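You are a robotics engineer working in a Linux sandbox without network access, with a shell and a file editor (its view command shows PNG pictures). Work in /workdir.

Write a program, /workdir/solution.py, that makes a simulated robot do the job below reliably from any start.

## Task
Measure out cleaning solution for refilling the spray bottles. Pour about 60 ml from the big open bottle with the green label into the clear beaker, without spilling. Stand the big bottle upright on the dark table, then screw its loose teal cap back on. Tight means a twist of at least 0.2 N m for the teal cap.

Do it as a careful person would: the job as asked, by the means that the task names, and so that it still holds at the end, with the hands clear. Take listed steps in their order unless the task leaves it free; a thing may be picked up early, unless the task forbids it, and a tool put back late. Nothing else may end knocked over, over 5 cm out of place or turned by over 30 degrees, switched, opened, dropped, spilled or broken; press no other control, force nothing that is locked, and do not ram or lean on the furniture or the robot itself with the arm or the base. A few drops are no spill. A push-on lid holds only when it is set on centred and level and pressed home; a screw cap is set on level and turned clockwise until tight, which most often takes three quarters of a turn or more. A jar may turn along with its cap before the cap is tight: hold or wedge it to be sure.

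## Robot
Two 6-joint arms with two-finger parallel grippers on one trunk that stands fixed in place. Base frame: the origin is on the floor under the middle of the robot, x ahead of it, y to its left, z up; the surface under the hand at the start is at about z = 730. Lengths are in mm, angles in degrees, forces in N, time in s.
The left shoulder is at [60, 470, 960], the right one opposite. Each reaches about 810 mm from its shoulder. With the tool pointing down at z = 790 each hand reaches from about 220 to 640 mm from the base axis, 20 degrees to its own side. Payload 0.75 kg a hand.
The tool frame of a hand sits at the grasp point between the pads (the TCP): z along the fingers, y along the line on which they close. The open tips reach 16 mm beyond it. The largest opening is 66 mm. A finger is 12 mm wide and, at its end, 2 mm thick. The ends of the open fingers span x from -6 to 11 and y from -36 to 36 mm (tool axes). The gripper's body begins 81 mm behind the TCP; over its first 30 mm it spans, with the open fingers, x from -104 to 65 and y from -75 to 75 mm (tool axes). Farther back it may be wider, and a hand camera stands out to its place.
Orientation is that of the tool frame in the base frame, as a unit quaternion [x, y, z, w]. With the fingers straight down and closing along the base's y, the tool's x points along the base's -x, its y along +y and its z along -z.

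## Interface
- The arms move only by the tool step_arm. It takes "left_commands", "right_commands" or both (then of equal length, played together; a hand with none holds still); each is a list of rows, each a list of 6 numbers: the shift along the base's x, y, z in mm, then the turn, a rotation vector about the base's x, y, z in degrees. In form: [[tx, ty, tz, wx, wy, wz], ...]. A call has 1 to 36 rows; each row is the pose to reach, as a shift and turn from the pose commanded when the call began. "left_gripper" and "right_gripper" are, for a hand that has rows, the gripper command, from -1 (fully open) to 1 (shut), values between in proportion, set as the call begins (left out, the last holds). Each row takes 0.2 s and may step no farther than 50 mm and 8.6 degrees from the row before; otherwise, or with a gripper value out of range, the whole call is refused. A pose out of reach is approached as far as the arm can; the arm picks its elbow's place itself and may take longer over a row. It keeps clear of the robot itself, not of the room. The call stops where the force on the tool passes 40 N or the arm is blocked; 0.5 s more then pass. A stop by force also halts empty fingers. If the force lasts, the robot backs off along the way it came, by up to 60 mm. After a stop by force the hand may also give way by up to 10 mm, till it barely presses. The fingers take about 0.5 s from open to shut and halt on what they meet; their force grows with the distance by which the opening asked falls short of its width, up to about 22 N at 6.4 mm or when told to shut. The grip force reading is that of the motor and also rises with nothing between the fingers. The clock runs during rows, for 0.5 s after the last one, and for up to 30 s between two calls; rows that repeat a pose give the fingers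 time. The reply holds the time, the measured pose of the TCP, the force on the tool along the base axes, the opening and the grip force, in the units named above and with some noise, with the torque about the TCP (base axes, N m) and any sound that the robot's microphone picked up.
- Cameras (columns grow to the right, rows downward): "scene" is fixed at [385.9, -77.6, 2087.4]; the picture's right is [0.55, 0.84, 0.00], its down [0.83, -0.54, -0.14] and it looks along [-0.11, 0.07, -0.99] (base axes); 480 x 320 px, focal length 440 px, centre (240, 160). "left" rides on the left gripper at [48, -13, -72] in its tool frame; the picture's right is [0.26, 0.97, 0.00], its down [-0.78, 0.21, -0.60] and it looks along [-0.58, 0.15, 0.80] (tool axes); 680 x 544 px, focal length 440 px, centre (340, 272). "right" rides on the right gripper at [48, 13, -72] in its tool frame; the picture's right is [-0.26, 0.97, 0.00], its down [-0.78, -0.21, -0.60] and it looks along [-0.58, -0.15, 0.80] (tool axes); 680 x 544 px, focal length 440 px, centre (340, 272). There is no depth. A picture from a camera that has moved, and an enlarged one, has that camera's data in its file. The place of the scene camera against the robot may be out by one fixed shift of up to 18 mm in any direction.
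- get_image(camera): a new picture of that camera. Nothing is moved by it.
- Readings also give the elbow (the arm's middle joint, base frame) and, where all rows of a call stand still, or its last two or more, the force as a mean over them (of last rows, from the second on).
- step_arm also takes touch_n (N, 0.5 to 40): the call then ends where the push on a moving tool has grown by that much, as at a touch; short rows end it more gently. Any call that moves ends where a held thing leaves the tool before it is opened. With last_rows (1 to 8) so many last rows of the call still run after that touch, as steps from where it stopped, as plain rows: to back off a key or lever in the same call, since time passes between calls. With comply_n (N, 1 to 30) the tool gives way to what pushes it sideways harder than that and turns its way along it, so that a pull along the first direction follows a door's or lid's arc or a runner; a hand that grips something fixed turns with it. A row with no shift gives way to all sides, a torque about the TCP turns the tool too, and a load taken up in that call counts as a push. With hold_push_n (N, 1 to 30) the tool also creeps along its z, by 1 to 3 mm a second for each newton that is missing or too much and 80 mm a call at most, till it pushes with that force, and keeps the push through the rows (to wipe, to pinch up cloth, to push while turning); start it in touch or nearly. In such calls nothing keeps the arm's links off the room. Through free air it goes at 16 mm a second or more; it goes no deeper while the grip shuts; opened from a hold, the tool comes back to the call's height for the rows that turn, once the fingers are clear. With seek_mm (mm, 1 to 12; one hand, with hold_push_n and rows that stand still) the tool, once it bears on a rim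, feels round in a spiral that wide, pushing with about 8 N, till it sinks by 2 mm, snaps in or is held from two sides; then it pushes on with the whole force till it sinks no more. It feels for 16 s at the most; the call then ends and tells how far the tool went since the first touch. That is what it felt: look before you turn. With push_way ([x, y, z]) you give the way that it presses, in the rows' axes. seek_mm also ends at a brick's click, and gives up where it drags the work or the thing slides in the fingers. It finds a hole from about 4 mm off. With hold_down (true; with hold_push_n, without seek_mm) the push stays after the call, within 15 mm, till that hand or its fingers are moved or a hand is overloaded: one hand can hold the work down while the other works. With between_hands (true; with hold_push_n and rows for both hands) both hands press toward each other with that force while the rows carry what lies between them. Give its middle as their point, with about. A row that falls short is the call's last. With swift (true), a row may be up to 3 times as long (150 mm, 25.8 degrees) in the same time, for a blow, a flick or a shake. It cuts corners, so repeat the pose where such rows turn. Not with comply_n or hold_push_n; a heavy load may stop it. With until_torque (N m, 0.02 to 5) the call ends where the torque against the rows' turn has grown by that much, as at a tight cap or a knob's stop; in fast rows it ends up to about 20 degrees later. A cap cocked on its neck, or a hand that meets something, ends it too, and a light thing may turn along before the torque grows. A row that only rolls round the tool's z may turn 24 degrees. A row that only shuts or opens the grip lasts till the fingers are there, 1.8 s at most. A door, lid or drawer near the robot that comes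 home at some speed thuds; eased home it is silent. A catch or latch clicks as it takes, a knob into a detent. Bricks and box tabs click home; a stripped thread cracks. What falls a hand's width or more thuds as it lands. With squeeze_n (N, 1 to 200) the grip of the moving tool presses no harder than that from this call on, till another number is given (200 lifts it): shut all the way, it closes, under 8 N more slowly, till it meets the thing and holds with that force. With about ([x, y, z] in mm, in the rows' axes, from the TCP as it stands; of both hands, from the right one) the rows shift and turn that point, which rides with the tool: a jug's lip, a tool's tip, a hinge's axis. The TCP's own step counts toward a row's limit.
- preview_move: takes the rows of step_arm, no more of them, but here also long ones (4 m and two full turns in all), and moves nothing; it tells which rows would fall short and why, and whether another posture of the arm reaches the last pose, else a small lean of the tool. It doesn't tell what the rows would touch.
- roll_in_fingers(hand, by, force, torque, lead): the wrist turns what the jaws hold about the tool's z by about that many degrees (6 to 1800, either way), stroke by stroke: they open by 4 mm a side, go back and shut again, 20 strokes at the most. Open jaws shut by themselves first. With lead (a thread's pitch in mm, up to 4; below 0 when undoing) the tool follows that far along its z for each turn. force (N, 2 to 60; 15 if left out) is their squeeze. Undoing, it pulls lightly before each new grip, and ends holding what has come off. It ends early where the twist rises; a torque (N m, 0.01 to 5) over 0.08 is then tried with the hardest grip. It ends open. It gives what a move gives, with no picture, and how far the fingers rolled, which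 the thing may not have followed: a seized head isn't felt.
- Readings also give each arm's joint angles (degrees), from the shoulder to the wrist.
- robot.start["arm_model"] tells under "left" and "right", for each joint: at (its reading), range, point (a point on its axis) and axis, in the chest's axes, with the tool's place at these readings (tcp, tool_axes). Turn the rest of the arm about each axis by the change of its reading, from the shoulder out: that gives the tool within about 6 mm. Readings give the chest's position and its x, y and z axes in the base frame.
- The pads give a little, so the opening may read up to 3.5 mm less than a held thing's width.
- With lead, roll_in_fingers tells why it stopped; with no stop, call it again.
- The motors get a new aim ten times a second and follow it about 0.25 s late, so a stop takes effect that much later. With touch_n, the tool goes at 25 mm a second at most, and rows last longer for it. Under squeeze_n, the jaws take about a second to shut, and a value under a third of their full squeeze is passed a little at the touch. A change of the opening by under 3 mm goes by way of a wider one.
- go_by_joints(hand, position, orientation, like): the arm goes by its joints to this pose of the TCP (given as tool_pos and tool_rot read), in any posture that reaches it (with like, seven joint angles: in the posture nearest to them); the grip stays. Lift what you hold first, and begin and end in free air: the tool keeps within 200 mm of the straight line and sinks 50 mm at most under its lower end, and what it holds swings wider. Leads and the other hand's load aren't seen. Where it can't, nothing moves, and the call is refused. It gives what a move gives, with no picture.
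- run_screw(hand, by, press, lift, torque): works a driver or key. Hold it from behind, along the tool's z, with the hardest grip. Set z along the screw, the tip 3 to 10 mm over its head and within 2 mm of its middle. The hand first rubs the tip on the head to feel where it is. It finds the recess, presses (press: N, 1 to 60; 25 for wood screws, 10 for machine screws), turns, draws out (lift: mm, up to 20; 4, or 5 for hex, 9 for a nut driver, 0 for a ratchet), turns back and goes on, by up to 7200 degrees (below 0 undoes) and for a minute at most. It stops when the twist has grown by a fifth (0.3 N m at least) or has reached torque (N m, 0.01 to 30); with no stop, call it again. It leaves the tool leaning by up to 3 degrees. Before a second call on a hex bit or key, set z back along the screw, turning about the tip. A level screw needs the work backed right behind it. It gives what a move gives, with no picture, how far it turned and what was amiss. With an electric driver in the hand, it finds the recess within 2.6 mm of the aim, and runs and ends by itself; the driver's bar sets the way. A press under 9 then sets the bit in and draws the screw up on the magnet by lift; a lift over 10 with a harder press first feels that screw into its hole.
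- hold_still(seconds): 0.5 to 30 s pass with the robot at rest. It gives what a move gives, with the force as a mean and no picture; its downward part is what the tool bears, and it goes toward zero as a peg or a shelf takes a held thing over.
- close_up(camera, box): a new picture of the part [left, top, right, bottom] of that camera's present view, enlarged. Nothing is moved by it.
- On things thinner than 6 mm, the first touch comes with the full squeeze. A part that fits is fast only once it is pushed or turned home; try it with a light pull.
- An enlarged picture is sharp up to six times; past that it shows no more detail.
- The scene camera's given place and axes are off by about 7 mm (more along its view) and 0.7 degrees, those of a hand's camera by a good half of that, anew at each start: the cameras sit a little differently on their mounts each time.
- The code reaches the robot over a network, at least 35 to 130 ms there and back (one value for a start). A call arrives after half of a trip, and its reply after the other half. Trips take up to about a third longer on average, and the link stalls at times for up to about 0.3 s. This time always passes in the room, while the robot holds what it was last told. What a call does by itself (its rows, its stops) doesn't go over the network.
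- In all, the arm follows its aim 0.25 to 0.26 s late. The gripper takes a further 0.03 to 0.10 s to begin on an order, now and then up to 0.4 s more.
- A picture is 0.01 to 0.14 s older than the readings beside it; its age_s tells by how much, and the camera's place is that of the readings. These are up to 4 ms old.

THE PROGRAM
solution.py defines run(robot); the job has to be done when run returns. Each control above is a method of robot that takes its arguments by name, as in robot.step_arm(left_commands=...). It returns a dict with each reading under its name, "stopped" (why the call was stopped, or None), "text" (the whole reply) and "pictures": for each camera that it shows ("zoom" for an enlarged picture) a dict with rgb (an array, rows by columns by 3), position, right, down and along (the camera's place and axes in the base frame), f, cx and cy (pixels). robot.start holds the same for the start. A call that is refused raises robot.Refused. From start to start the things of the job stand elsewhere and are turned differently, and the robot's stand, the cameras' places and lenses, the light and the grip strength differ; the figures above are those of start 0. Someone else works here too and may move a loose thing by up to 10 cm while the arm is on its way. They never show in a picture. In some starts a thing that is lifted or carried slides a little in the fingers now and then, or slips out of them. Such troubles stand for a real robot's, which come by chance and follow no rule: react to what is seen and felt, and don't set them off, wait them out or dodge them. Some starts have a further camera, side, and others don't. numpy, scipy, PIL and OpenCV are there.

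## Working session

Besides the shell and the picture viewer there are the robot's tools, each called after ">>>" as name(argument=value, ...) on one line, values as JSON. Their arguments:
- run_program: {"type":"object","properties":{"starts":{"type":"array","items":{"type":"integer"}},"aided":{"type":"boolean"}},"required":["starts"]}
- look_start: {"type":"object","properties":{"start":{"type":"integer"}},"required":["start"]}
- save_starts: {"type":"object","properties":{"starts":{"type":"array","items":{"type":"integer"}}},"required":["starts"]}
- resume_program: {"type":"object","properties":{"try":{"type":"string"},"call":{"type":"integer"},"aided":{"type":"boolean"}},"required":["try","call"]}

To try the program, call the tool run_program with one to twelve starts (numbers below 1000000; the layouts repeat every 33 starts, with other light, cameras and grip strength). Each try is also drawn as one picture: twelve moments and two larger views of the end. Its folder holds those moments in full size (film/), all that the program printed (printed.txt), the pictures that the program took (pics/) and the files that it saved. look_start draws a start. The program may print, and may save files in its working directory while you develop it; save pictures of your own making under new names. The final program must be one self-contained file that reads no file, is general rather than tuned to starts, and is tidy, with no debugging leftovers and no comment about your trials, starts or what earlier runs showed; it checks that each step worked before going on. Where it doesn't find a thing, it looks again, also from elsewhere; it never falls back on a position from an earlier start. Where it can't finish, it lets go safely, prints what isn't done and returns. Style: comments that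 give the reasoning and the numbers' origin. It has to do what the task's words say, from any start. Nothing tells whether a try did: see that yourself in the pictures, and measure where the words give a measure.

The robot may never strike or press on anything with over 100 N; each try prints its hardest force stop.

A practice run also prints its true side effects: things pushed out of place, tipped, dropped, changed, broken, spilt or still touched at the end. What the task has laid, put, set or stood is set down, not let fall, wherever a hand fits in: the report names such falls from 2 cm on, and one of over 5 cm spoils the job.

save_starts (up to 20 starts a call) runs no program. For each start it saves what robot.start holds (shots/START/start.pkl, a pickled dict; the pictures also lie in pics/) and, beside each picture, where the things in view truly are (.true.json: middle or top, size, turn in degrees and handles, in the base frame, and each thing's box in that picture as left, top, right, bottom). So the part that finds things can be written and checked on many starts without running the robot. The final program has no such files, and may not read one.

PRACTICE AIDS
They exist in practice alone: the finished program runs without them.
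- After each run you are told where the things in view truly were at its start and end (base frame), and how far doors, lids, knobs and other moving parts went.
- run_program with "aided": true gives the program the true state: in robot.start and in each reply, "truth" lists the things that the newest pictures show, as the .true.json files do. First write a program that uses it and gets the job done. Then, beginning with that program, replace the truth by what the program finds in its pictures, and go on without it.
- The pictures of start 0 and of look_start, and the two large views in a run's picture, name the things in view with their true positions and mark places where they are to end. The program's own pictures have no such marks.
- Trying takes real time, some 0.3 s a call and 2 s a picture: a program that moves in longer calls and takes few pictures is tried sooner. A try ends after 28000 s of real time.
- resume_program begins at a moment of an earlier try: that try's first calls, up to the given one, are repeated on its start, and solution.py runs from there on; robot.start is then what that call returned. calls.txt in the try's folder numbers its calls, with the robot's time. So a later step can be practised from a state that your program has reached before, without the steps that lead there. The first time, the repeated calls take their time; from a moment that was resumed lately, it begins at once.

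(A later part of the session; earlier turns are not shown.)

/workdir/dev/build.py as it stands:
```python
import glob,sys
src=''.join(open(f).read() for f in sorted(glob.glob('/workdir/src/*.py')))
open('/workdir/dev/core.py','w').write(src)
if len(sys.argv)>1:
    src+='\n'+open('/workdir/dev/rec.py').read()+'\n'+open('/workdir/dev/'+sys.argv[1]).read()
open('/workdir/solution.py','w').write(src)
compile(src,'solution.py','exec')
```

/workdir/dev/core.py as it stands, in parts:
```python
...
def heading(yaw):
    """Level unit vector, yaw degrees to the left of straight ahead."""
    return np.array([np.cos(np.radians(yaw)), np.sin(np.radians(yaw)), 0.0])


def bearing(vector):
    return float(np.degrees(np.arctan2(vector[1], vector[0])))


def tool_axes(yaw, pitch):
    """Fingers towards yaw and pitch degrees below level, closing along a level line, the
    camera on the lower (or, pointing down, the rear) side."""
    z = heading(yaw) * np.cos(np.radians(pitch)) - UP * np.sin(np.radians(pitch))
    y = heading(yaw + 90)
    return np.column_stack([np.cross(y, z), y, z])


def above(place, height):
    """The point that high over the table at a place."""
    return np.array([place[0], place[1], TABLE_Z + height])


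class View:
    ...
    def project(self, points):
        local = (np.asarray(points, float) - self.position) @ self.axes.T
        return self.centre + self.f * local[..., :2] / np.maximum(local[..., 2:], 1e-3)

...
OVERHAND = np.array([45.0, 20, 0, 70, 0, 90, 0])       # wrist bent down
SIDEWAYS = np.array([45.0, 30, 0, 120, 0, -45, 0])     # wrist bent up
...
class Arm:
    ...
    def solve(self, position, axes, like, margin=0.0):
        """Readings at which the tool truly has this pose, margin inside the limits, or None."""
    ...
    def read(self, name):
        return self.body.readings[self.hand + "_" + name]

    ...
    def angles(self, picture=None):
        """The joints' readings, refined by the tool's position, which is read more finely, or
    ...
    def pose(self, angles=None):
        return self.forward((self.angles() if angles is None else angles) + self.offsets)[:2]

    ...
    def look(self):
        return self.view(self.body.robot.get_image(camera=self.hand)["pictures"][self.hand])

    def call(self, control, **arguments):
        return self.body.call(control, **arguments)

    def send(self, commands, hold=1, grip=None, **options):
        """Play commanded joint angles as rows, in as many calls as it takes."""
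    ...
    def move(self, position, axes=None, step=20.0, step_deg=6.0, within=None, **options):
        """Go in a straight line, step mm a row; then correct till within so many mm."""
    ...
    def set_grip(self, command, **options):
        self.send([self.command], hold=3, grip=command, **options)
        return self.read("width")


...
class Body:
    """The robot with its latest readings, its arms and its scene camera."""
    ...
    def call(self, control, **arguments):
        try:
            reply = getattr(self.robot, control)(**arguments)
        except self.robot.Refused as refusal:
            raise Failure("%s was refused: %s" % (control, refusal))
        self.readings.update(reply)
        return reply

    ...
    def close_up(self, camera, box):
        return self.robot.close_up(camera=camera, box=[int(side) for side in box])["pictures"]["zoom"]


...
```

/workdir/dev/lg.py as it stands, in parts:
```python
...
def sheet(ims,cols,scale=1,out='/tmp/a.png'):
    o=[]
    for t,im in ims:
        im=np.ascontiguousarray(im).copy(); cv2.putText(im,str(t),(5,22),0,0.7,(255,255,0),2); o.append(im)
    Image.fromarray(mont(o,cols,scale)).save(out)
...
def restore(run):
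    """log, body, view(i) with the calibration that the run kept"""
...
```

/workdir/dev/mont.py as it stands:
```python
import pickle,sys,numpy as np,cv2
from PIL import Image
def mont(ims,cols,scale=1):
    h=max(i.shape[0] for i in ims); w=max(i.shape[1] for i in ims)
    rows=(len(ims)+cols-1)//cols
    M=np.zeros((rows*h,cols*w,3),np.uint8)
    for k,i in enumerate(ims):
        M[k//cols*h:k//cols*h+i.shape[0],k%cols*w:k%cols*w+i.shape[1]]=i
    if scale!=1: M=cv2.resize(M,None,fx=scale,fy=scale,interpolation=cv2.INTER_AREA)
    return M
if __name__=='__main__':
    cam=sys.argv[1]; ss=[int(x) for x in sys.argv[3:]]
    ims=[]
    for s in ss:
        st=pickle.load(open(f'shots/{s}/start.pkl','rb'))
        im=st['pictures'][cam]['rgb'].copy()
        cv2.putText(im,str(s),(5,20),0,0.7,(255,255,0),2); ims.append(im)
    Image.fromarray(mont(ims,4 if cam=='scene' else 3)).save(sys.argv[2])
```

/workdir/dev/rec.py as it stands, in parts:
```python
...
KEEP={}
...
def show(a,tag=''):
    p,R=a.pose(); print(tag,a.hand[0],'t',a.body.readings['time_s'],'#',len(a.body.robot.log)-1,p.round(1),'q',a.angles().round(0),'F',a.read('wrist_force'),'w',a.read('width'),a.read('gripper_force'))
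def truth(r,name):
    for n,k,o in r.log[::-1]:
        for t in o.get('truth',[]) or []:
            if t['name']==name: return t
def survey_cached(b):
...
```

View /tmp/a.png

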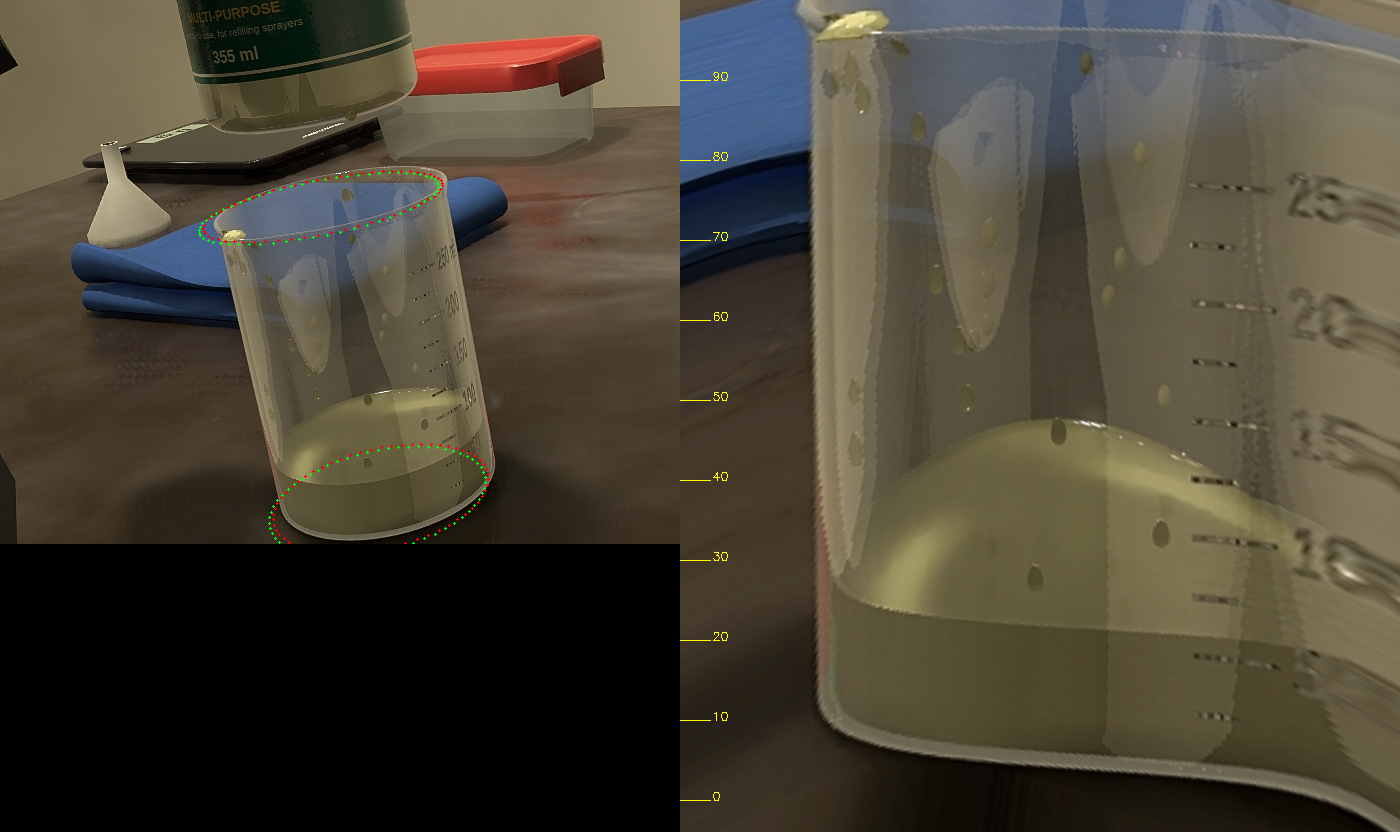

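View /tmp/b.png

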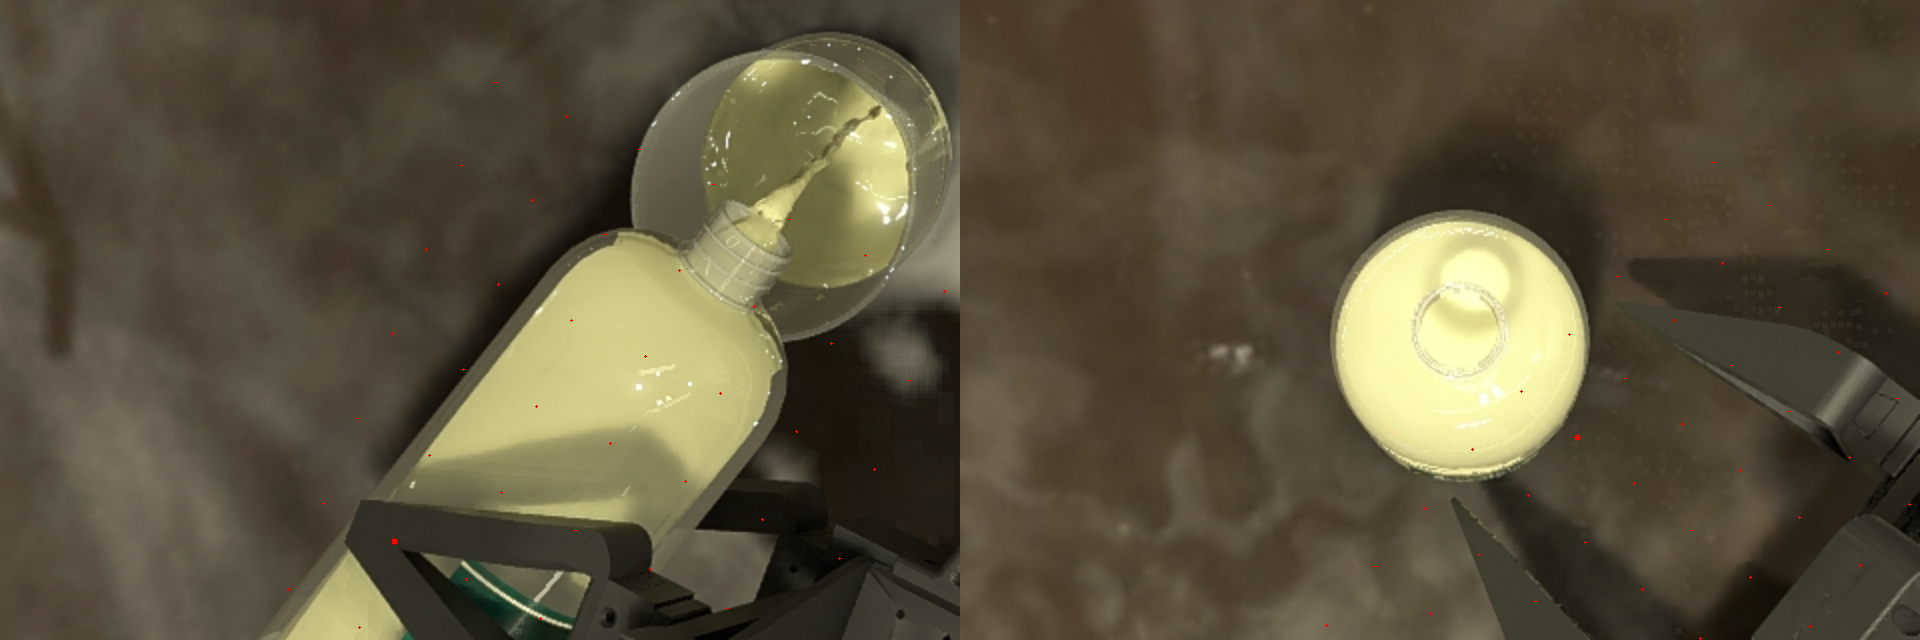

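```bash
cd /workdir
cat > dev/e4.py <<'E'
def go(r):
    b=Body(r); L,R=b.arms['left'],b.arms['right']
    B=np.array(truth(r,'solution bottle')['centre']);C=np.array(truth(r,'teal cap')['centre'])
    survey_cached(b); KEEP['cal']=(b.scene.position,b.scene.axes,[(a.offsets,a.camera_place,a.camera_axes) for a in b.arms.values()])
    def jump(a,p,ax,like): a.jump(a.solve(np.array(p,float),ax,like))
    def top(p,half=27):
        u=b.scene.project(p); u=np.clip(u,[half*1.5,half],[480-half*1.5,320-half]); b.close_up('scene',[u[0]-half*1.5,u[1]-half,u[0]+half*1.5,u[1]+half])
    def tc(tag=''):
        t=truth(r,'teal cap'); u=truth(r,'solution bottle'); p,A=R.pose()
        print(tag,'#',len(r.log)-1,p.round(1),'q7 %.0f'%R.angles()[6],'F',R.read('wrist_force'),'T',R.read('torque'),'w',R.read('width'),'cap',t['centre'],t['yaw'],t['tilt'],'B',u['centre'],u['yaw'],u['tilt'],[l for l in b.readings['text'].split('\n') if 'sound' in l or 'heard' in l])
    yaw=bearing(B-L.shoulder); ax=tool_axes(yaw,8); G=above(B,78)+8*heading(yaw)
    jump(L,above(B,250)-80*heading(yaw),ax,SIDEWAYS)
    L.move(G-75*heading(yaw),ax,within=1.5); L.look()
    L.move(G-45*heading(yaw),ax,step=6,within=1); L.look(); show(L)
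    L.move(G,ax,step=3); L.set_grip(1); L.look(); show(L); top(above(B,155)); B=np.array(truth(r,'solution bottle')['centre']); print(B)
    A=tool_axes(90,90); top(above(C,15))
    jump(R,above(C,200),A,OVERHAND); R.look()
    R.move(above(C,80),A,within=1); R.look(); tc()
    R.move(above(C,50),A,step=5,within=1); R.look(); tc()
    R.move(above(C,21),A,step=3,within=1); R.look(); tc()
    R.set_grip(1); R.look(); tc('shut')
    R.move(above(C,60),A,step=5); R.look(); tc()
    R.move(above(C,230),A); R.move(above(B,230),A); R.look(); tc()
    def roll(d,hold=1,**k): 
        c=R.command.copy(); c[6]+=d; return R.send([c],hold=hold,**k)
    roll(170-R.angles()[6]); R.look(); tc('wound')
    A=R.pose()[1]; A=tool_axes(bearing(A[:,1])-90,90)
    R.move(above(B,190),A,step=5,within=0.7); R.look(); L.look(); tc()
    for h in(182,178,175,172,169,166):
        R.move(above(B,h),A,step=2); R.look(); tc(str(h))
    L.look()
    for k in range(13):
        try: roll(-26,until_torque=0.3)
        except Failure as e: print(e); R.look(); tc('stop'); break
        R.look(); tc('turn')
    L.look()
E
python3 dev/build.py e4.py
```

```text
(no output)
```

>>> run_program(starts=[22], aided=true)

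```text
start 22: the program ran to its end; ended at 98 s after 85 calls; force stops 0; side effects: solution bottle is still touched; solution bottle/cap is still touched; picture: runs/010_start22/film.png
truly, at the start (base frame, mm): solution bottle middle [358.0, -26.0, 808.0], turned -93.0 degrees; lab beaker middle [527.0, 71.0, 777.0], turned 7.0 degrees; dark table top [600.0, 92.0, 730.0], turned 180.0 degrees; flip lid of the solution bottle middle [391.0, -200.0, 750.0], turned to -0.0 degrees (shut 0.0, open 150.0); teal cap middle [391.0, -200.0, 740.0], turned 180.0 degrees; white spray button middle [504.0, -355.0, 839.0], slid to -0.0 (shut 0.0, open 5.0); white spray head middle [504.0, -355.0, 807.0], turned 70.0 degrees
truly, at the end (base frame, mm): solution bottle middle [358.0, -33.0, 808.0], turned -103.0 degrees; lab beaker middle [527.0, 71.0, 777.0], turned 7.0 degrees; dark table top [600.0, 92.0, 730.0], turned 180.0 degrees; flip lid of the solution bottle middle [353.0, -37.0, 898.0], turned to -0.0 degrees (shut 0.0, open 150.0); teal cap middle [355.0, -35.0, 888.0], turned -50.0 degrees; white spray head middle [504.0, -355.0, 807.0], turned 70.0 degrees; white spray button middle [504.0, -355.0, 839.0], slid to -0.0 (shut 0.0, open 5.0); white-topped spray bottle middle [504.0, -355.0, 777.0], turned 70.0 degrees; pink spray head middle [574.0, -381.0, 805.0], turned -140.0 degrees; pink spray button middle [574.0, -381.0, 837.0], slid to -0.0 (shut 0.0, open 5.0); pink-topped spray bottle middle [574.0, -381.0, 776.0], turned -140.0 degrees; purple spray head middle [630.0, -373.0, 805.0], turned -30.0 degrees; purple spray button middle [630.0, -373.0, 837.0], slid to -0.0 (shut 0.0, open 5.0); purple-topped spray bottle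 middle [630.0, -373.0, 776.0], turned -30.0 degrees
truly, parts that move: flip lid of the solution bottle turns from 0 (shut) to 150 (open) degrees: -0 at the start, -0 to -0 on the way, -0 at the end; white spray button slides from 0 (shut) to 5 (open) mm: -0 at the start, -0 to -0 on the way, -0 at the end; green spray button slides from 0 (shut) to 5 (open) mm: -0 at the start, -0 to -0 on the way, -0 at the end; dip tube of the green head turns from -32 (shut) to 32 (open) degrees: -0.1 at the start, -0.1 to -0.1 on the way, -0.1 at the end; pink spray button slides from 0 (shut) to 5 (open) mm: -0 at the start, -0 to -0 on the way, -0 at the end; dip tube of the white head turns from -32 (shut) to 32 (open) degrees: -0.1 at the start, -0.1 to -0.1 on the way, -0.1 at the end; purple spray button slides from 0 (shut) to 5 (open) mm: -0 at the start, -0 to -0 on the way, -0 at the end; dip tube of the pink head turns from -32 (shut) to 32 (open) degrees: -0.1 at the start, -0.1 to -0.1 on the way, -0.1 at the end
3 [359.1 -28.8 907.3] q7 170 F [9.5, 15.5, 18.9] T [-0.38, 0.1, 0.07] w 23.8 cap [354.0, -35.0, 895.0] -23.0 1 B [359.0, -32.0, 808.0] -102.0 0 []
169 # 55 [359.6 -28.6 907.3] q7 170 F [1.4, 4.5, 18.8] T [-0.13, 0.07, 0.05] w 23.8 cap [354.0, -35.0, 895.0] -23.0 1 B [359.0, -32.0, 808.0] -102.0 0 []
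166 # 57 [359.8 -28.6 907.3] q7 170 F [2.0, 5.1, 26.9] T [-0.24, 0.06, -0.04] w 23.8 cap [354.0, -35.0, 895.0] -23.0 2 B [359.0, -32.0, 808.0] -102.0 0 []
turn # 60 [359.9 -28.6 907.2] q7 144 F [-1.0, 1.2, 23.7] T [-0.2, -0.29, 0.0] w 23.7 cap [357.0, -35.0, 895.0] 3.0 2 B [359.0, -32.0, 808.0] -102.0 0 []
turn # 62 [360.6 -29.  906.5] q7 118 F [3.3, 5.7, 27.0] T [-0.23, 0.01, -0.08] w 23.3 cap [359.0, -35.0, 895.0] 27.0 4 B [360.0, -32.0, 808.0] -102.0 0 []
turn # 64 [361.  -28.6 902.2] q7 92 F [-5.7, -5.4, 16.1] T [0.24, -0.17, -0.06] w 22.9 cap [362.0, -35.0, 890.0] 51.0 24 B [359.0, -32.0, 808.0] -102.0 0 []
turn # 66 [359.8 -28.9 899.9] q7 66 F [0.9, 3.2, 19.0] T [0.1, -0.27, -0.01] w 23.0 cap [362.0, -32.0, 888.0] 76.0 17 B [360.0, -32.0, 808.0] -102.0 0 []
turn # 68 [359.8 -30.4 899.5] q7 40 F [-5.4, -5.0, 17.6] T [0.31, -0.65, -0.06] w 22.9 cap [362.0, -31.0, 888.0] 103.0 15 B [360.0, -32.0, 808.0] -102.0 0 []
turn # 70 [361.  -31.4 899.6] q7 14 F [7.0, 8.6, 24.0] T [-0.21, -0.01, -0.05] w 22.9 cap [362.0, -30.0, 888.0] 128.0 15 B [360.0, -31.0, 808.0] -102.0 0 []
turn # 72 [362.  -32.5 899.2] q7 -12 F [-2.2, -4.1, 20.1] T [0.0, -0.18, -0.04] w 22.9 cap [361.0, -30.0, 888.0] 154.0 15 B [360.0, -31.0, 808.0] -102.0 0 []
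turn # 74 [363.4 -32.9 899.5] q7 -38 F [2.3, 0.9, 19.7] T [-0.11, 0.03, 0.02] w 22.9 cap [360.0, -30.0, 888.0] 180.0 14 B [360.0, -31.0, 808.0] -102.0 0 []
turn # 76 [364.8 -32.9 899.4] q7 -64 F [-5.0, -10.2, 14.7] T [0.36, -0.15, -0.04] w 22.9 cap [359.0, -30.0, 888.0] -154.0 14 B [360.0, -32.0, 808.0] -102.0 0 []
turn # 78 [365.5 -32.2 899.5] q7 -90 F [9.8, 9.4, 21.4] T [-0.17, 0.21, -0.03] w 22.9 cap [357.0, -31.0, 888.0] -128.0 14 B [359.0, -32.0, 808.0] -103.0 0 []
turn # 80 [365.5 -31.2 899.6] q7 -116 F [0.9, -1.3, 16.9] T [0.11, -0.06, -0.03] w 22.9 cap [356.0, -33.0, 888.0] -102.0 14 B [359.0, -32.0, 808.0] -103.0 1 []
turn # 82 [364.4 -30.1 899.8] q7 -142 F [6.5, 8.2, 19.9] T [-0.29, 0.07, -0.04] w 22.6 cap [355.0, -34.0, 888.0] -76.0 14 B [358.0, -33.0, 808.0] -103.0 1 []
turn # 84 [362.8 -29.  899.7] q7 -168 F [5.1, 6.7, 19.9] T [-0.13, -0.12, -0.04] w 22.6 cap [355.0, -35.0, 888.0] -50.0 14 B [358.0, -33.0, 808.0] -103.0 1 []
```

```bash
cd /workdir; cut -c1-210 runs/010_start22/printed.txt | head -24; python3 dev/lg.py 010
```

```text
 l t 12.5 # 7 [339.    5.8 807.5] q [ 61.  47.   0. 117.  -2. -67.  -3.] F [-6.7, 10.1, 9.7] w 66.1 0.0
 l t 18.4 # 10 [363.8 -32.5 808.1] q [ 60.  50.   0. 107.  -3. -59.  -2.] F [-4.2, 8.9, 10.0] w 60.2 32.7
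[359. -30. 808.]
 # 20 [ 390.8 -199.9  810. ] q7 -50 F [-2.8, -0.5, -8.5] T [0.25, -0.33, -0.01] w 66.1 cap [391.0, -200.0, 740.0] 180.0 0 B [359.0, -31.0, 808.0] -102.0 0 []
 # 25 [ 391.6 -199.4  779.7] q7 -50 F [3.9, 3.3, 4.8] T [-0.21, 0.19, 0.07] w 66.1 cap [391.0, -200.0, 740.0] 180.0 0 B [359.0, -31.0, 808.0] -102.0 0 []
 # 29 [ 391.3 -199.7  750.5] q7 -50 F [1.0, -1.8, -5.9] T [-0.11, 0.27, -0.02] w 66.1 cap [391.0, -200.0, 740.0] 180.0 0 B [359.0, -31.0, 808.0] -102.0 0 []
shut # 31 [ 391.8 -199.2  750.8] q7 -50 F [2.3, 1.5, 0.2] T [-0.25, 0.22, 0.1] w 23.8 cap [387.0, -199.0, 741.0] -180.0 0 B [359.0, -32.0, 808.0] -102.0 0 []
 # 33 [ 390.9 -200.2  788.8] q7 -50 F [-2.7, -2.8, -9.3] T [0.22, -0.38, 0.05] w 23.8 cap [385.0, -199.0, 778.0] -180.0 0 B [359.0, -32.0, 808.0] -102.0 0 []
 # 36 [359.1 -30.2 959.9] q7 -33 F [-16.6, -23.6, -8.6] T [0.37, -0.15, 0.01] w 23.8 cap [355.0, -28.0, 948.0] -179.0 0 B [359.0, -32.0, 808.0] -102.0 0 []
wound # 38 [359.2 -29.2 959.4] q7 170 F [-10.8, -15.4, -4.3] T [0.17, -0.08, 0.02] w 23.8 cap [354.0, -35.0, 947.0] -23.0 1 B [359.0, -32.0, 808.0] -102.0 0 []
 # 45 [359.2 -29.8 920.2] q7 170 F [14.0, 19.0, 0.4] T [-0.08, -0.06, -0.02] w 23.8 cap [354.0, -36.0, 908.0] -23.0 1 B [359.0, -32.0, 808.0] -102.0 0 []
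182 # 47 [358.8 -29.4 912.3] q7 170 F [5.0, 5.6, 6.9] T [-0.36, 0.18, 0.04] w 23.8 cap [354.0, -36.0, 900.0] -23.0 1 B [359.0, -32.0, 808.0] -102.0 0 []
178 # 49 [358.3 -29.6 908.2] q7 170 F [2.1, 1.3, 5.1] T [-0.33, 0.13, 0.0] w 23.8 cap [353.0, -36.0, 896.0] -23.0 1 B [359.0, -32.0, 808.0] -102.0 0 []
175 # 51 [358.7 -29.1 907.7] q7 170 F [9.2, 13.3, 14.2] T [-0.38, 0.1, 0.06] w 23.8 cap [353.0, -36.0, 895.0] -23.0 1 B [359.0, -32.0, 808.0] -102.0 0 []
172 # 53 [359.1 -28.8 907.3] q7 170 F [9.5, 15.5, 18.9] T [-0.38, 0.1, 0.07] w 23.8 cap [354.0, -35.0, 895.0] -23.0 1 B [359.0, -32.0, 808.0] -102.0 0 []
169 # 55 [359.6 -28.6 907.3] q7 170 F [1.4, 4.5, 18.8] T [-0.13, 0.07, 0.05] w 23.8 cap [354.0, -35.0, 895.0] -23.0 1 B [359.0, -32.0, 808.0] -102.0 0 []
166 # 57 [359.8 -28.6 907.3] q7 170 F [2.0, 5.1, 26.9] T [-0.24, 0.06, -0.04] w 23.8 cap [354.0, -35.0, 895.0] -23.0 2 B [359.0, -32.0, 808.0] -102.0 0 []
turn # 60 [359.9 -28.6 907.2] q7 144 F [-1.0, 1.2, 23.7] T [-0.2, -0.29, 0.0] w 23.7 cap [357.0, -35.0, 895.0] 3.0 2 B [359.0, -32.0, 808.0] -102.0 0 []
turn # 62 [360.6 -29.  906.5] q7 118 F [3.3, 5.7, 27.0] T [-0.23, 0.01, -0.08] w 23.3 cap [359.0, -35.0, 895.0] 27.0 4 B [360.0, -32.0, 808.0] -102.0 0 []
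turn # 64 [361.  -28.6 902.2] q7 92 F [-5.7, -5.4, 16.1] T [0.24, -0.17, -0.06] w 22.9 cap [362.0, -35.0, 890.0] 51.0 24 B [359.0, -32.0, 808.0] -102.0 0 []
turn # 66 [359.8 -28.9 899.9] q7 66 F [0.9, 3.2, 19.0] T [0.1, -0.27, -0.01] w 23.0 cap [362.0, -32.0, 888.0] 76.0 17 B [360.0, -32.0, 808.0] -102.0 0 []
turn # 68 [359.8 -30.4 899.5] q7 40 F [-5.4, -5.0, 17.6] T [0.31, -0.65, -0.06] w 22.9 cap [362.0, -31.0, 888.0] 103.0 15 B [360.0, -32.0, 808.0] -102.0 0 []
turn # 70 [361.  -31.4 899.6] q7 14 F [7.0, 8.6, 24.0] T [-0.21, -0.01, -0.05] w 22.9 cap [362.0, -30.0, 888.0] 128.0 15 B [360.0, -31.0, 808.0] -102.0 0 []
turn # 72 [362.  -32.5 899.2] q7 -12 F [-2.2, -4.1, 20.1] T [0.0, -0.18, -0.04] w 22.9 cap [361.0, -30.0, 888.0] 154.0 15 B [360.0, -31.0, 808.0] -102.0 0 []
5l 7l 10l 11sz 12sz 14r 20r 25r 29r 31r 33r 36r 38r 44r 45l 47r 49r 51r 53r 55r 57r 58l 60r 62r 64r 66r 68r 70r 72r 74r 76r 78r 80r 82r 84r 85l
```

```bash
cd /workdir; python3 dev/lg.py 010 4 0.55 20 25 29 31 36 44 49 57 64 84 45 11
```

```text
(no output)
```

View /tmp/a.png

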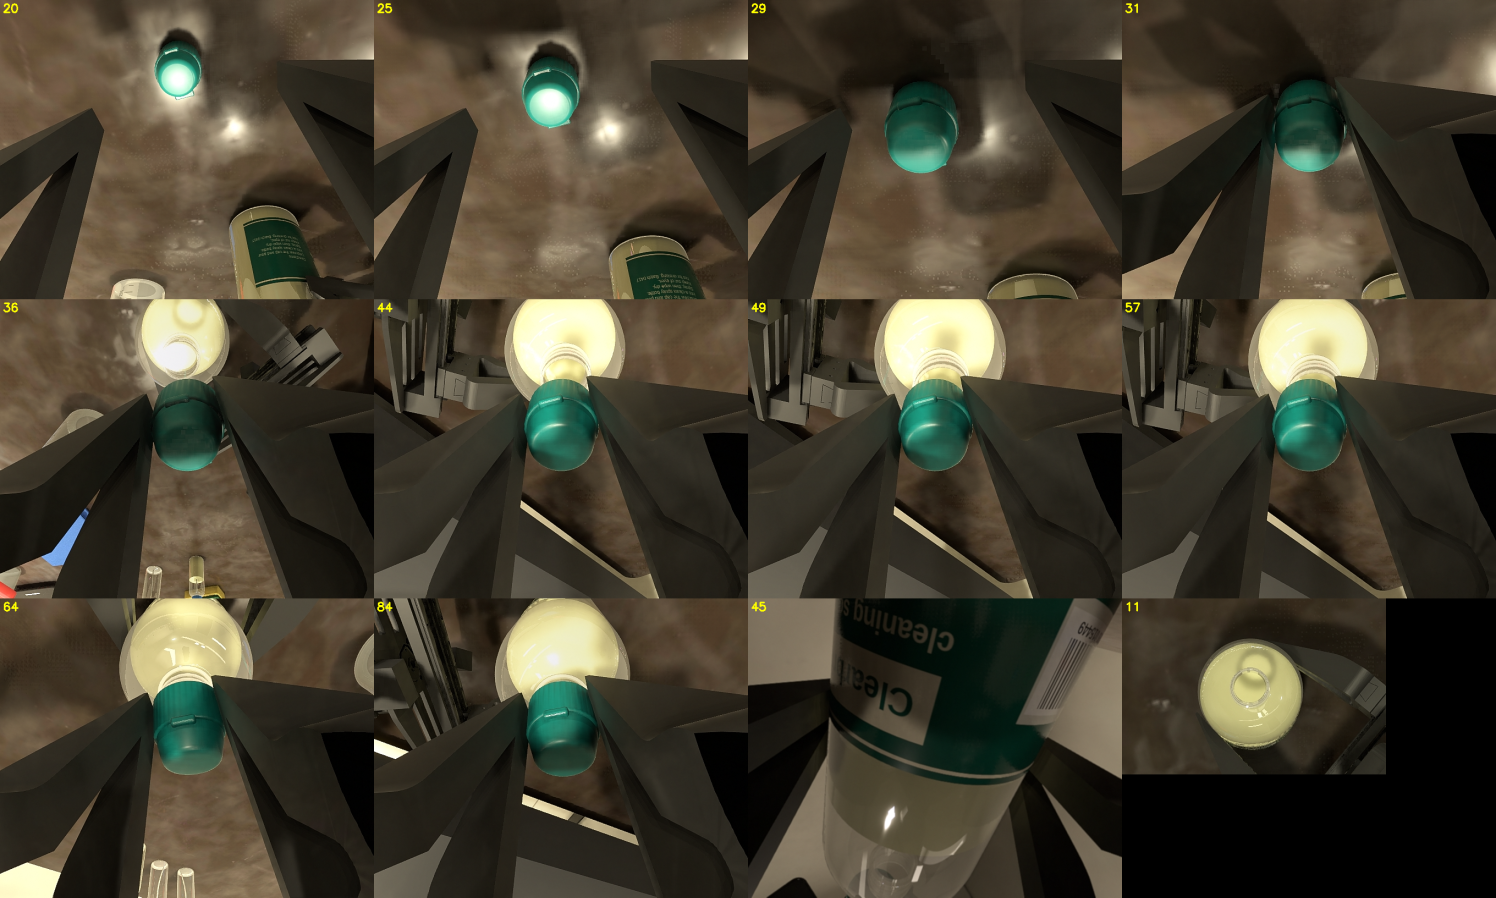

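```bash
cd /workdir; cat >> dev/lg.py <<'E'
def rings(v,c,prof,col=(255,0,0),im=None,n=48,A=None):
    im=np.ascontiguousarray(v.rgb).copy() if im is None else im
    a=np.linspace(0,2*np.pi,n,endpoint=False)
    for r,z in prof:
        for p in v.project(np.array([c[0],c[1],730+z])+r*np.stack([np.cos(a),np.sin(a),0*a],1)):
            if np.abs(p).max()<5000: cv2.circle(im,tuple(int(x) for x in np.round(p*8)),6,col,-1,cv2.LINE_AA,3)
    return im
def crop(im,u,h,s=1):
    u=np.int32(u); im=np.pad(im,((h,h),(h,h),(0,0))); u=np.clip(u,0,[im.shape[1]-2*h,im.shape[0]-2*h])
    return cv2.resize(im[u[1]:u[1]+2*h,u[0]:u[0]+2*h],None,fx=s,fy=s,interpolation=cv2.INTER_CUBIC)
E
cat > /tmp/t.py <<'E'
import sys; sys.path.insert(0,'/workdir/dev')
from lg import *; from core import *
L,b,view=restore('010')
print([a.offsets for a in b.arms.values()],[a.camera_place for a in b.arms.values()], b.scene.position-L[0][2]['pictures']['scene']['position'])
o=[]
C=(391,-200);B=(359,-31)
for i,c,pr in((12,C,[(13,0),(13,15)]),(14,C,[(13,0),(13,15)]),(20,C,[(13,0),(13,15)]),(29,C,[(13,0),(13,15)]),(11,B,[(10.7,155.5),(31,91.5)]),(36,B,[(10.7,155.5),(31,91.5)]),(38,B,[(10.7,155.5),(31,91.5)]),(44,B,[(10.7,155.5),(31,91.5)])):
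    v=view(i); o.append((i,crop(rings(v,c,pr),v.project(above(c,pr[0][1])),120,1.5)))
sheet(o,4)
E
python3 /tmp/t.py
```

```text
[array([-1.52, -0.1 ,  0.  , -0.23,  2.37,  1.19,  2.7 ]), array([ 1.62,  0.2 ,  0.  ,  0.03, -3.01, -2.74, -0.75])] [array([ 47.95, -10.16, -71.76]), array([ 39.57,  12.13, -63.77])] [ 15.54  -3.6  -10.55]
```

View /tmp/a.png

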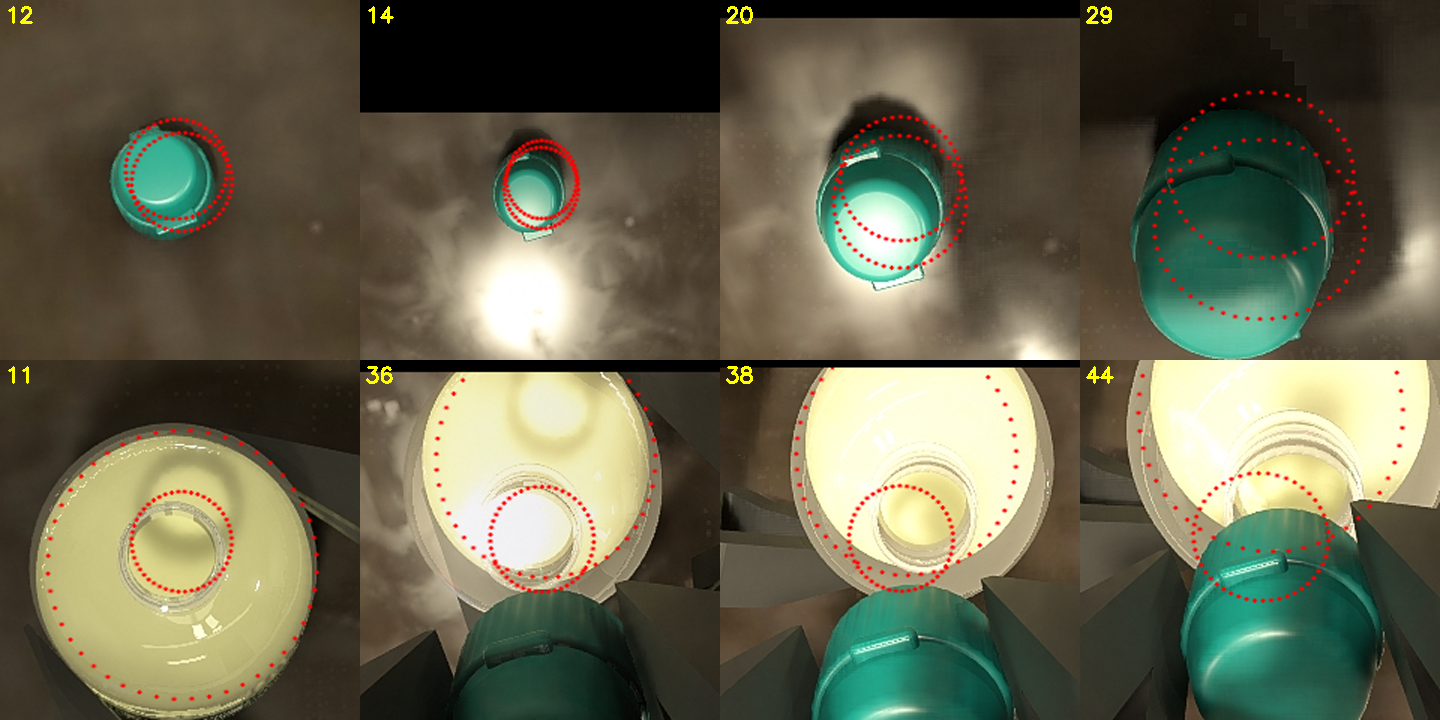

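```bash
cd /workdir
cat > dev/e5.py <<'E'
def go(r):
    b=Body(r); L,R=b.arms['left'],b.arms['right']
    def park(a): a.jump(a.solve(np.array([300,a.shoulder[1],1100]),tool_axes(0,90),OVERHAND*[0,1,1,1,1,1,1]))
    for a in(L,R): park(a)
    r.get_image(camera='scene')
    T={}
    for n,k,o in r.log:
        for t in o.get('truth',[]) or []: T[t['name']]=t
    obs=np.array([t['centre'][:2] for t in T.values() if 'centre' in t and 'cap' not in t['name'] and 'lid of' not in t['name']]); KEEP['T']=T
    tiles=[b.close_up('scene',[i*160,j*106,i*160+160,j*106+107]) for i in range(3) for j in range(3)]
    rng=np.random.default_rng(1)
    for a,s in((L,1),(R,-1)):
        n=0
        for tr in range(3000):
            low=n%3==2
            p=np.array([rng.uniform(270,680),s*rng.uniform(-80,400),rng.uniform(800,860) if low else rng.uniform(920,1120)])
            yaw=bearing(p-a.shoulder)+rng.uniform(-150,150); ax=tool_axes(yaw,rng.uniform(80,100) if low else rng.uniform(65,120))
            q=a.solve(p,ax,OVERHAND,3) 
            if q is None: q=a.solve(p,ax,OVERHAND+[0,0,0,0,0,0,100],3)
            if q is None: q=a.solve(p,ax,OVERHAND-[0,0,0,0,0,0,100],3)
            if q is None: continue
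            along=ax@a.camera_axes[2]; hit=p+ax@a.camera_place; hit=hit+along*(730-hit[2])/along[2]
            if not(330<hit[0]<720 and abs(hit[1])<380): continue
            if low:
                if np.linalg.norm(obs-p[:2],axis=1).min()<165 or p[0]<330: continue
                up=p.copy(); up[2]=980; qu=a.solve(up,ax,q,3)
                if qu is None: continue
                a.jump(qu); a.move(p,ax,step=30); a.call('hold_still',seconds=0.5); a.look(); a.move(up,ax,step=30)
            else:
                if p[2]<960 and np.linalg.norm(obs-p[:2],axis=1).min()<100: continue
                a.jump(q); a.call('hold_still',seconds=0.5); a.look()
            n+=1
            if n==18: break
        print(a.hand,n,tr); park(a)
E
python3 dev/build.py e5.py
```

```text
(no output)
```

>>> run_program(starts=[22,6,31], aided=true)

```text
start 22: the program ran to its end; ended at 189 s after 146 calls; force stops 0; side effects: none; picture: runs/011_start22/film.png
truly, at the start (base frame, mm): solution bottle middle [358.0, -26.0, 808.0], turned -93.0 degrees; lab beaker middle [527.0, 71.0, 777.0], turned 7.0 degrees; dark table top [600.0, 92.0, 730.0], turned 180.0 degrees; flip lid of the solution bottle middle [391.0, -200.0, 750.0], turned to -0.0 degrees (shut 0.0, open 150.0); teal cap middle [391.0, -200.0, 740.0], turned 180.0 degrees; white spray button middle [504.0, -355.0, 839.0], slid to -0.0 (shut 0.0, open 5.0); white spray head middle [504.0, -355.0, 807.0], turned 70.0 degrees
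truly, at the end (base frame, mm): solution bottle middle [358.0, -26.0, 808.0], turned -93.0 degrees; lab beaker middle [527.0, 71.0, 777.0], turned 7.0 degrees; dark table top [600.0, 92.0, 730.0], turned 180.0 degrees; blue spray head middle [470.0, 450.0, 805.0], turned 0.0 degrees; white spray button middle [504.0, -355.0, 839.0], slid to -0.0 (shut 0.0, open 5.0); white spray head middle [504.0, -355.0, 807.0], turned 70.0 degrees; blue-topped spray bottle middle [470.0, 450.0, 776.0], turned 0.0 degrees; dip tube of the blue head middle [470.0, 454.0, 756.0], turned to -0.1 degrees (shut -32.0, open 32.0); pink spray button middle [574.0, -381.0, 837.0], slid to -0.0 (shut 0.0, open 5.0); green spray head middle [580.0, 470.0, 807.0], turned -120.0 degrees; pink spray head middle [574.0, -381.0, 805.0], turned -140.0 degrees; white-topped spray bottle middle [504.0, -355.0, 777.0], turned 70.0 degrees; purple spray button middle [630.0, -373.0, 837.0], slid to -0.0 (shut 0.0, open 5.0); sponge middle [490.0, 620.0, 746.0]; green-topped spray bottle middle [580.0, 470.0, 777.0], turned -120.0 degrees; pink-topped spray bottle middle [574.0, -381.0, 776.0], turned -140.0 degrees
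truly, parts that move: flip lid of the solution bottle turns from 0 (shut) to 150 (open) degrees: -0 at the start, -0 to -0 on the way, -0 at the end; white spray button slides from 0 (shut) to 5 (open) mm: -0 at the start, -0 to -0 on the way, -0 at the end; green spray button slides from 0 (shut) to 5 (open) mm: -0 at the start, -0 to -0 on the way, -0 at the end; dip tube of the green head turns from -32 (shut) to 32 (open) degrees: -0.1 at the start, -0.1 to -0.1 on the way, -0.1 at the end; pink spray button slides from 0 (shut) to 5 (open) mm: -0 at the start, -0 to -0 on the way, -0 at the end; dip tube of the white head turns from -32 (shut) to 32 (open) degrees: -0.1 at the start, -0.1 to -0.1 on the way, -0.1 at the end; purple spray button slides from 0 (shut) to 5 (open) mm: -0 at the start, -0 to -0 on the way, -0 at the end; dip tube of the blue head turns from -32 (shut) to 32 (open) degrees: -0.1 at the start, -0.1 to -0.1 on the way, -0.1 at the end
left 18 115
right 18 102

start 6: the program ran to its end; ended at 201 s after 146 calls; force stops 0; side effects: none; picture: runs/011_start6/film.png
truly, at the start (base frame, mm): solution bottle middle [347.0, -70.0, 808.0], turned -16.0 degrees; lab beaker middle [378.0, 91.0, 777.0], turned -175.0 degrees; dark table top [650.0, 92.0, 730.0], turned -180.0 degrees; white spray button middle [336.0, -355.0, 839.0], slid to -0.0 (shut 0.0, open 5.0); white spray head middle [336.0, -355.0, 807.0], turned 70.0 degrees; pink spray button middle [406.0, -381.0, 837.0], slid to -0.0 (shut 0.0, open 5.0); flip lid of the solution bottle middle [224.0, -200.0, 750.0], turned to -0.0 degrees (shut 0.0, open 150.0); pink spray head middle [406.0, -381.0, 805.0], turned -140.0 degrees; purple spray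 button middle [463.0, -373.0, 837.0], slid to -0.0 (shut 0.0, open 5.0); white-topped spray bottle middle [336.0, -355.0, 777.0], turned 70.0 degrees; purple spray head middle [463.0, -373.0, 805.0], turned -30.0 degrees; dip tube of the white head middle [335.0, -351.0, 756.0], turned to -0.1 degrees (shut -32.0, open 32.0); pink-topped spray bottle middle [406.0, -381.0, 776.0], turned -140.0 degrees; dip tube of the pink head middle [409.0, -379.0, 756.0], turned to -0.1 degrees (shut -32.0, open 32.0); purple-topped spray bottle middle [463.0, -373.0, 776.0], turned -30.0 degrees; dip tube of the purple head middle [459.0, -374.0, 756.0], turned to -0.1 degrees (shut -32.0, open 32.0)
truly, at the end (base frame, mm): solution bottle middle [347.0, -70.0, 808.0], turned -16.0 degrees; lab beaker middle [378.0, 91.0, 777.0], turned -175.0 degrees; white spray button middle [336.0, -355.0, 839.0], slid to -0.0 (shut 0.0, open 5.0); pink spray button middle [406.0, -381.0, 837.0], slid to -0.0 (shut 0.0, open 5.0); white spray head middle [336.0, -355.0, 807.0], turned 70.0 degrees; pink spray head middle [406.0, -381.0, 805.0], turned -140.0 degrees; purple spray button middle [463.0, -373.0, 837.0], slid to -0.0 (shut 0.0, open 5.0); purple spray head middle [463.0, -373.0, 805.0], turned -30.0 degrees; white-topped spray bottle middle [336.0, -355.0, 777.0], turned 70.0 degrees; pink-topped spray bottle middle [406.0, -381.0, 776.0], turned -140.0 degrees; dip tube of the pink head middle [409.0, -379.0, 756.0], turned to -0.1 degrees (shut -32.0, open 32.0); purple-topped spray bottle middle [463.0, -373.0, 776.0], turned -30.0 degrees; dip tube of the purple head middle [459.0, -374.0, 756.0], turned to -0.1 degrees (shut -32.0, open 32.0)
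truly, parts that move: white spray button slides from 0 (shut) to 5 (open) mm: -0 at the start, -0 to -0 on the way, -0 at the end; pink spray button slides from 0 (shut) to 5 (open) mm: -0 at the start, -0 to -0 on the way, -0 at the end; flip lid of the solution bottle turns from 0 (shut) to 150 (open) degrees: -0 at the start, -0 to -0 on the way, -0 at the end; purple spray button slides from 0 (shut) to 5 (open) mm: -0 at the start, -0 to -0 on the way, -0 at the end; dip tube of the white head turns from -32 (shut) to 32 (open) degrees: -0.1 at the start, -0.1 to -0.1 on the way, -0.1 at the end; dip tube of the pink head turns from -32 (shut) to 32 (open) degrees: -0.1 at the start, -0.1 to -0.1 on the way, -0.1 at the end; dip tube of the purple head turns from -32 (shut) to 32 (open) degrees: -0.1 at the start, -0.1 to -0.1 on the way, -0.1 at the end; dip tube of the green head turns from -32 (shut) to 32 (open) degrees: -0.1 at the start, -0.1 to -0.1 on the way, -0.1 at the end
left 18 87
right 18 177

start 31: the program ran to its end; ended at 259 s after 146 calls; force stops 0; side effects: none; picture: runs/011_start31/film.png
truly, at the start (base frame, mm): solution bottle middle [474.0, -189.0, 808.0], turned 105.0 degrees; lab beaker middle [422.0, 87.0, 777.0], turned -4.0 degrees; dark table top [650.0, 92.0, 730.0], turned 180.0 degrees; white spray button middle [421.0, -355.0, 839.0], slid to -0.0 (shut 0.0, open 5.0); white spray head middle [421.0, -355.0, 807.0], turned 70.0 degrees; flip lid of the solution bottle middle [308.0, -200.0, 750.0], turned to -0.0 degrees (shut 0.0, open 150.0); pink spray button middle [491.0, -381.0, 837.0], slid to -0.0 (shut 0.0, open 5.0); teal cap middle [308.0, -200.0, 740.0], turned 180.0 degrees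; pink spray head middle [491.0, -381.0, 805.0], turned -140.0 degrees; white-topped spray bottle middle [421.0, -355.0, 777.0], turned 70.0 degrees; dip tube of the white head middle [420.0, -351.0, 756.0], turned to -0.1 degrees (shut -32.0, open 32.0); purple spray button middle [548.0, -373.0, 837.0], slid to -0.0 (shut 0.0, open 5.0)
truly, at the end (base frame, mm): solution bottle middle [474.0, -189.0, 808.0], turned 105.0 degrees; lab beaker middle [422.0, 87.0, 777.0], turned -4.0 degrees; dark table top [650.0, 92.0, 730.0], turned 180.0 degrees; white spray button middle [421.0, -355.0, 839.0], slid to -0.0 (shut 0.0, open 5.0); white spray head middle [421.0, -355.0, 807.0], turned 70.0 degrees; pink spray button middle [491.0, -381.0, 837.0], slid to -0.0 (shut 0.0, open 5.0); pink spray head middle [491.0, -381.0, 805.0], turned -140.0 degrees; blue spray head middle [520.0, 450.0, 805.0], turned 0.0 degrees; white-topped spray bottle middle [421.0, -355.0, 777.0], turned 70.0 degrees; purple spray button middle [548.0, -373.0, 837.0], slid to -0.0 (shut 0.0, open 5.0); dip tube of the white head middle [420.0, -351.0, 756.0], turned to -0.1 degrees (shut -32.0, open 32.0); purple spray head middle [548.0, -373.0, 805.0], turned -30.0 degrees; pink-topped spray bottle middle [491.0, -381.0, 776.0], turned -140.0 degrees; blue-topped spray bottle middle [520.0, 450.0, 776.0], turned 0.0 degrees; dip tube of the pink head middle [494.0, -379.0, 756.0], turned to -0.1 degrees (shut -32.0, open 32.0); purple-topped spray bottle middle [548.0, -373.0, 776.0], turned -30.0 degrees
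truly, parts that move: white spray button slides from 0 (shut) to 5 (open) mm: -0 at the start, -0 to -0 on the way, -0 at the end; flip lid of the solution bottle turns from 0 (shut) to 150 (open) degrees: -0 at the start, -0 to -0 on the way, -0 at the end; pink spray button slides from 0 (shut) to 5 (open) mm: -0 at the start, -0 to -0 on the way, -0 at the end; dip tube of the white head turns from -32 (shut) to 32 (open) degrees: -0.1 at the start, -0.1 to -0.1 on the way, -0.1 at the end; purple spray button slides from 0 (shut) to 5 (open) mm: -0 at the start, -0 to -0 on the way, -0 at the end; dip tube of the pink head turns from -32 (shut) to 32 (open) degrees: -0.1 at the start, -0.1 to -0.1 on the way, -0.1 at the end; dip tube of the purple head turns from -32 (shut) to 32 (open) degrees: -0.1 at the start, -0.1 to -0.1 on the way, -0.1 at the end; green spray button slides from 0 (shut) to 5 (open) mm: -0 at the start, -0 to -0 on the way, -0 at the end
left 18 184
right 18 2369
```

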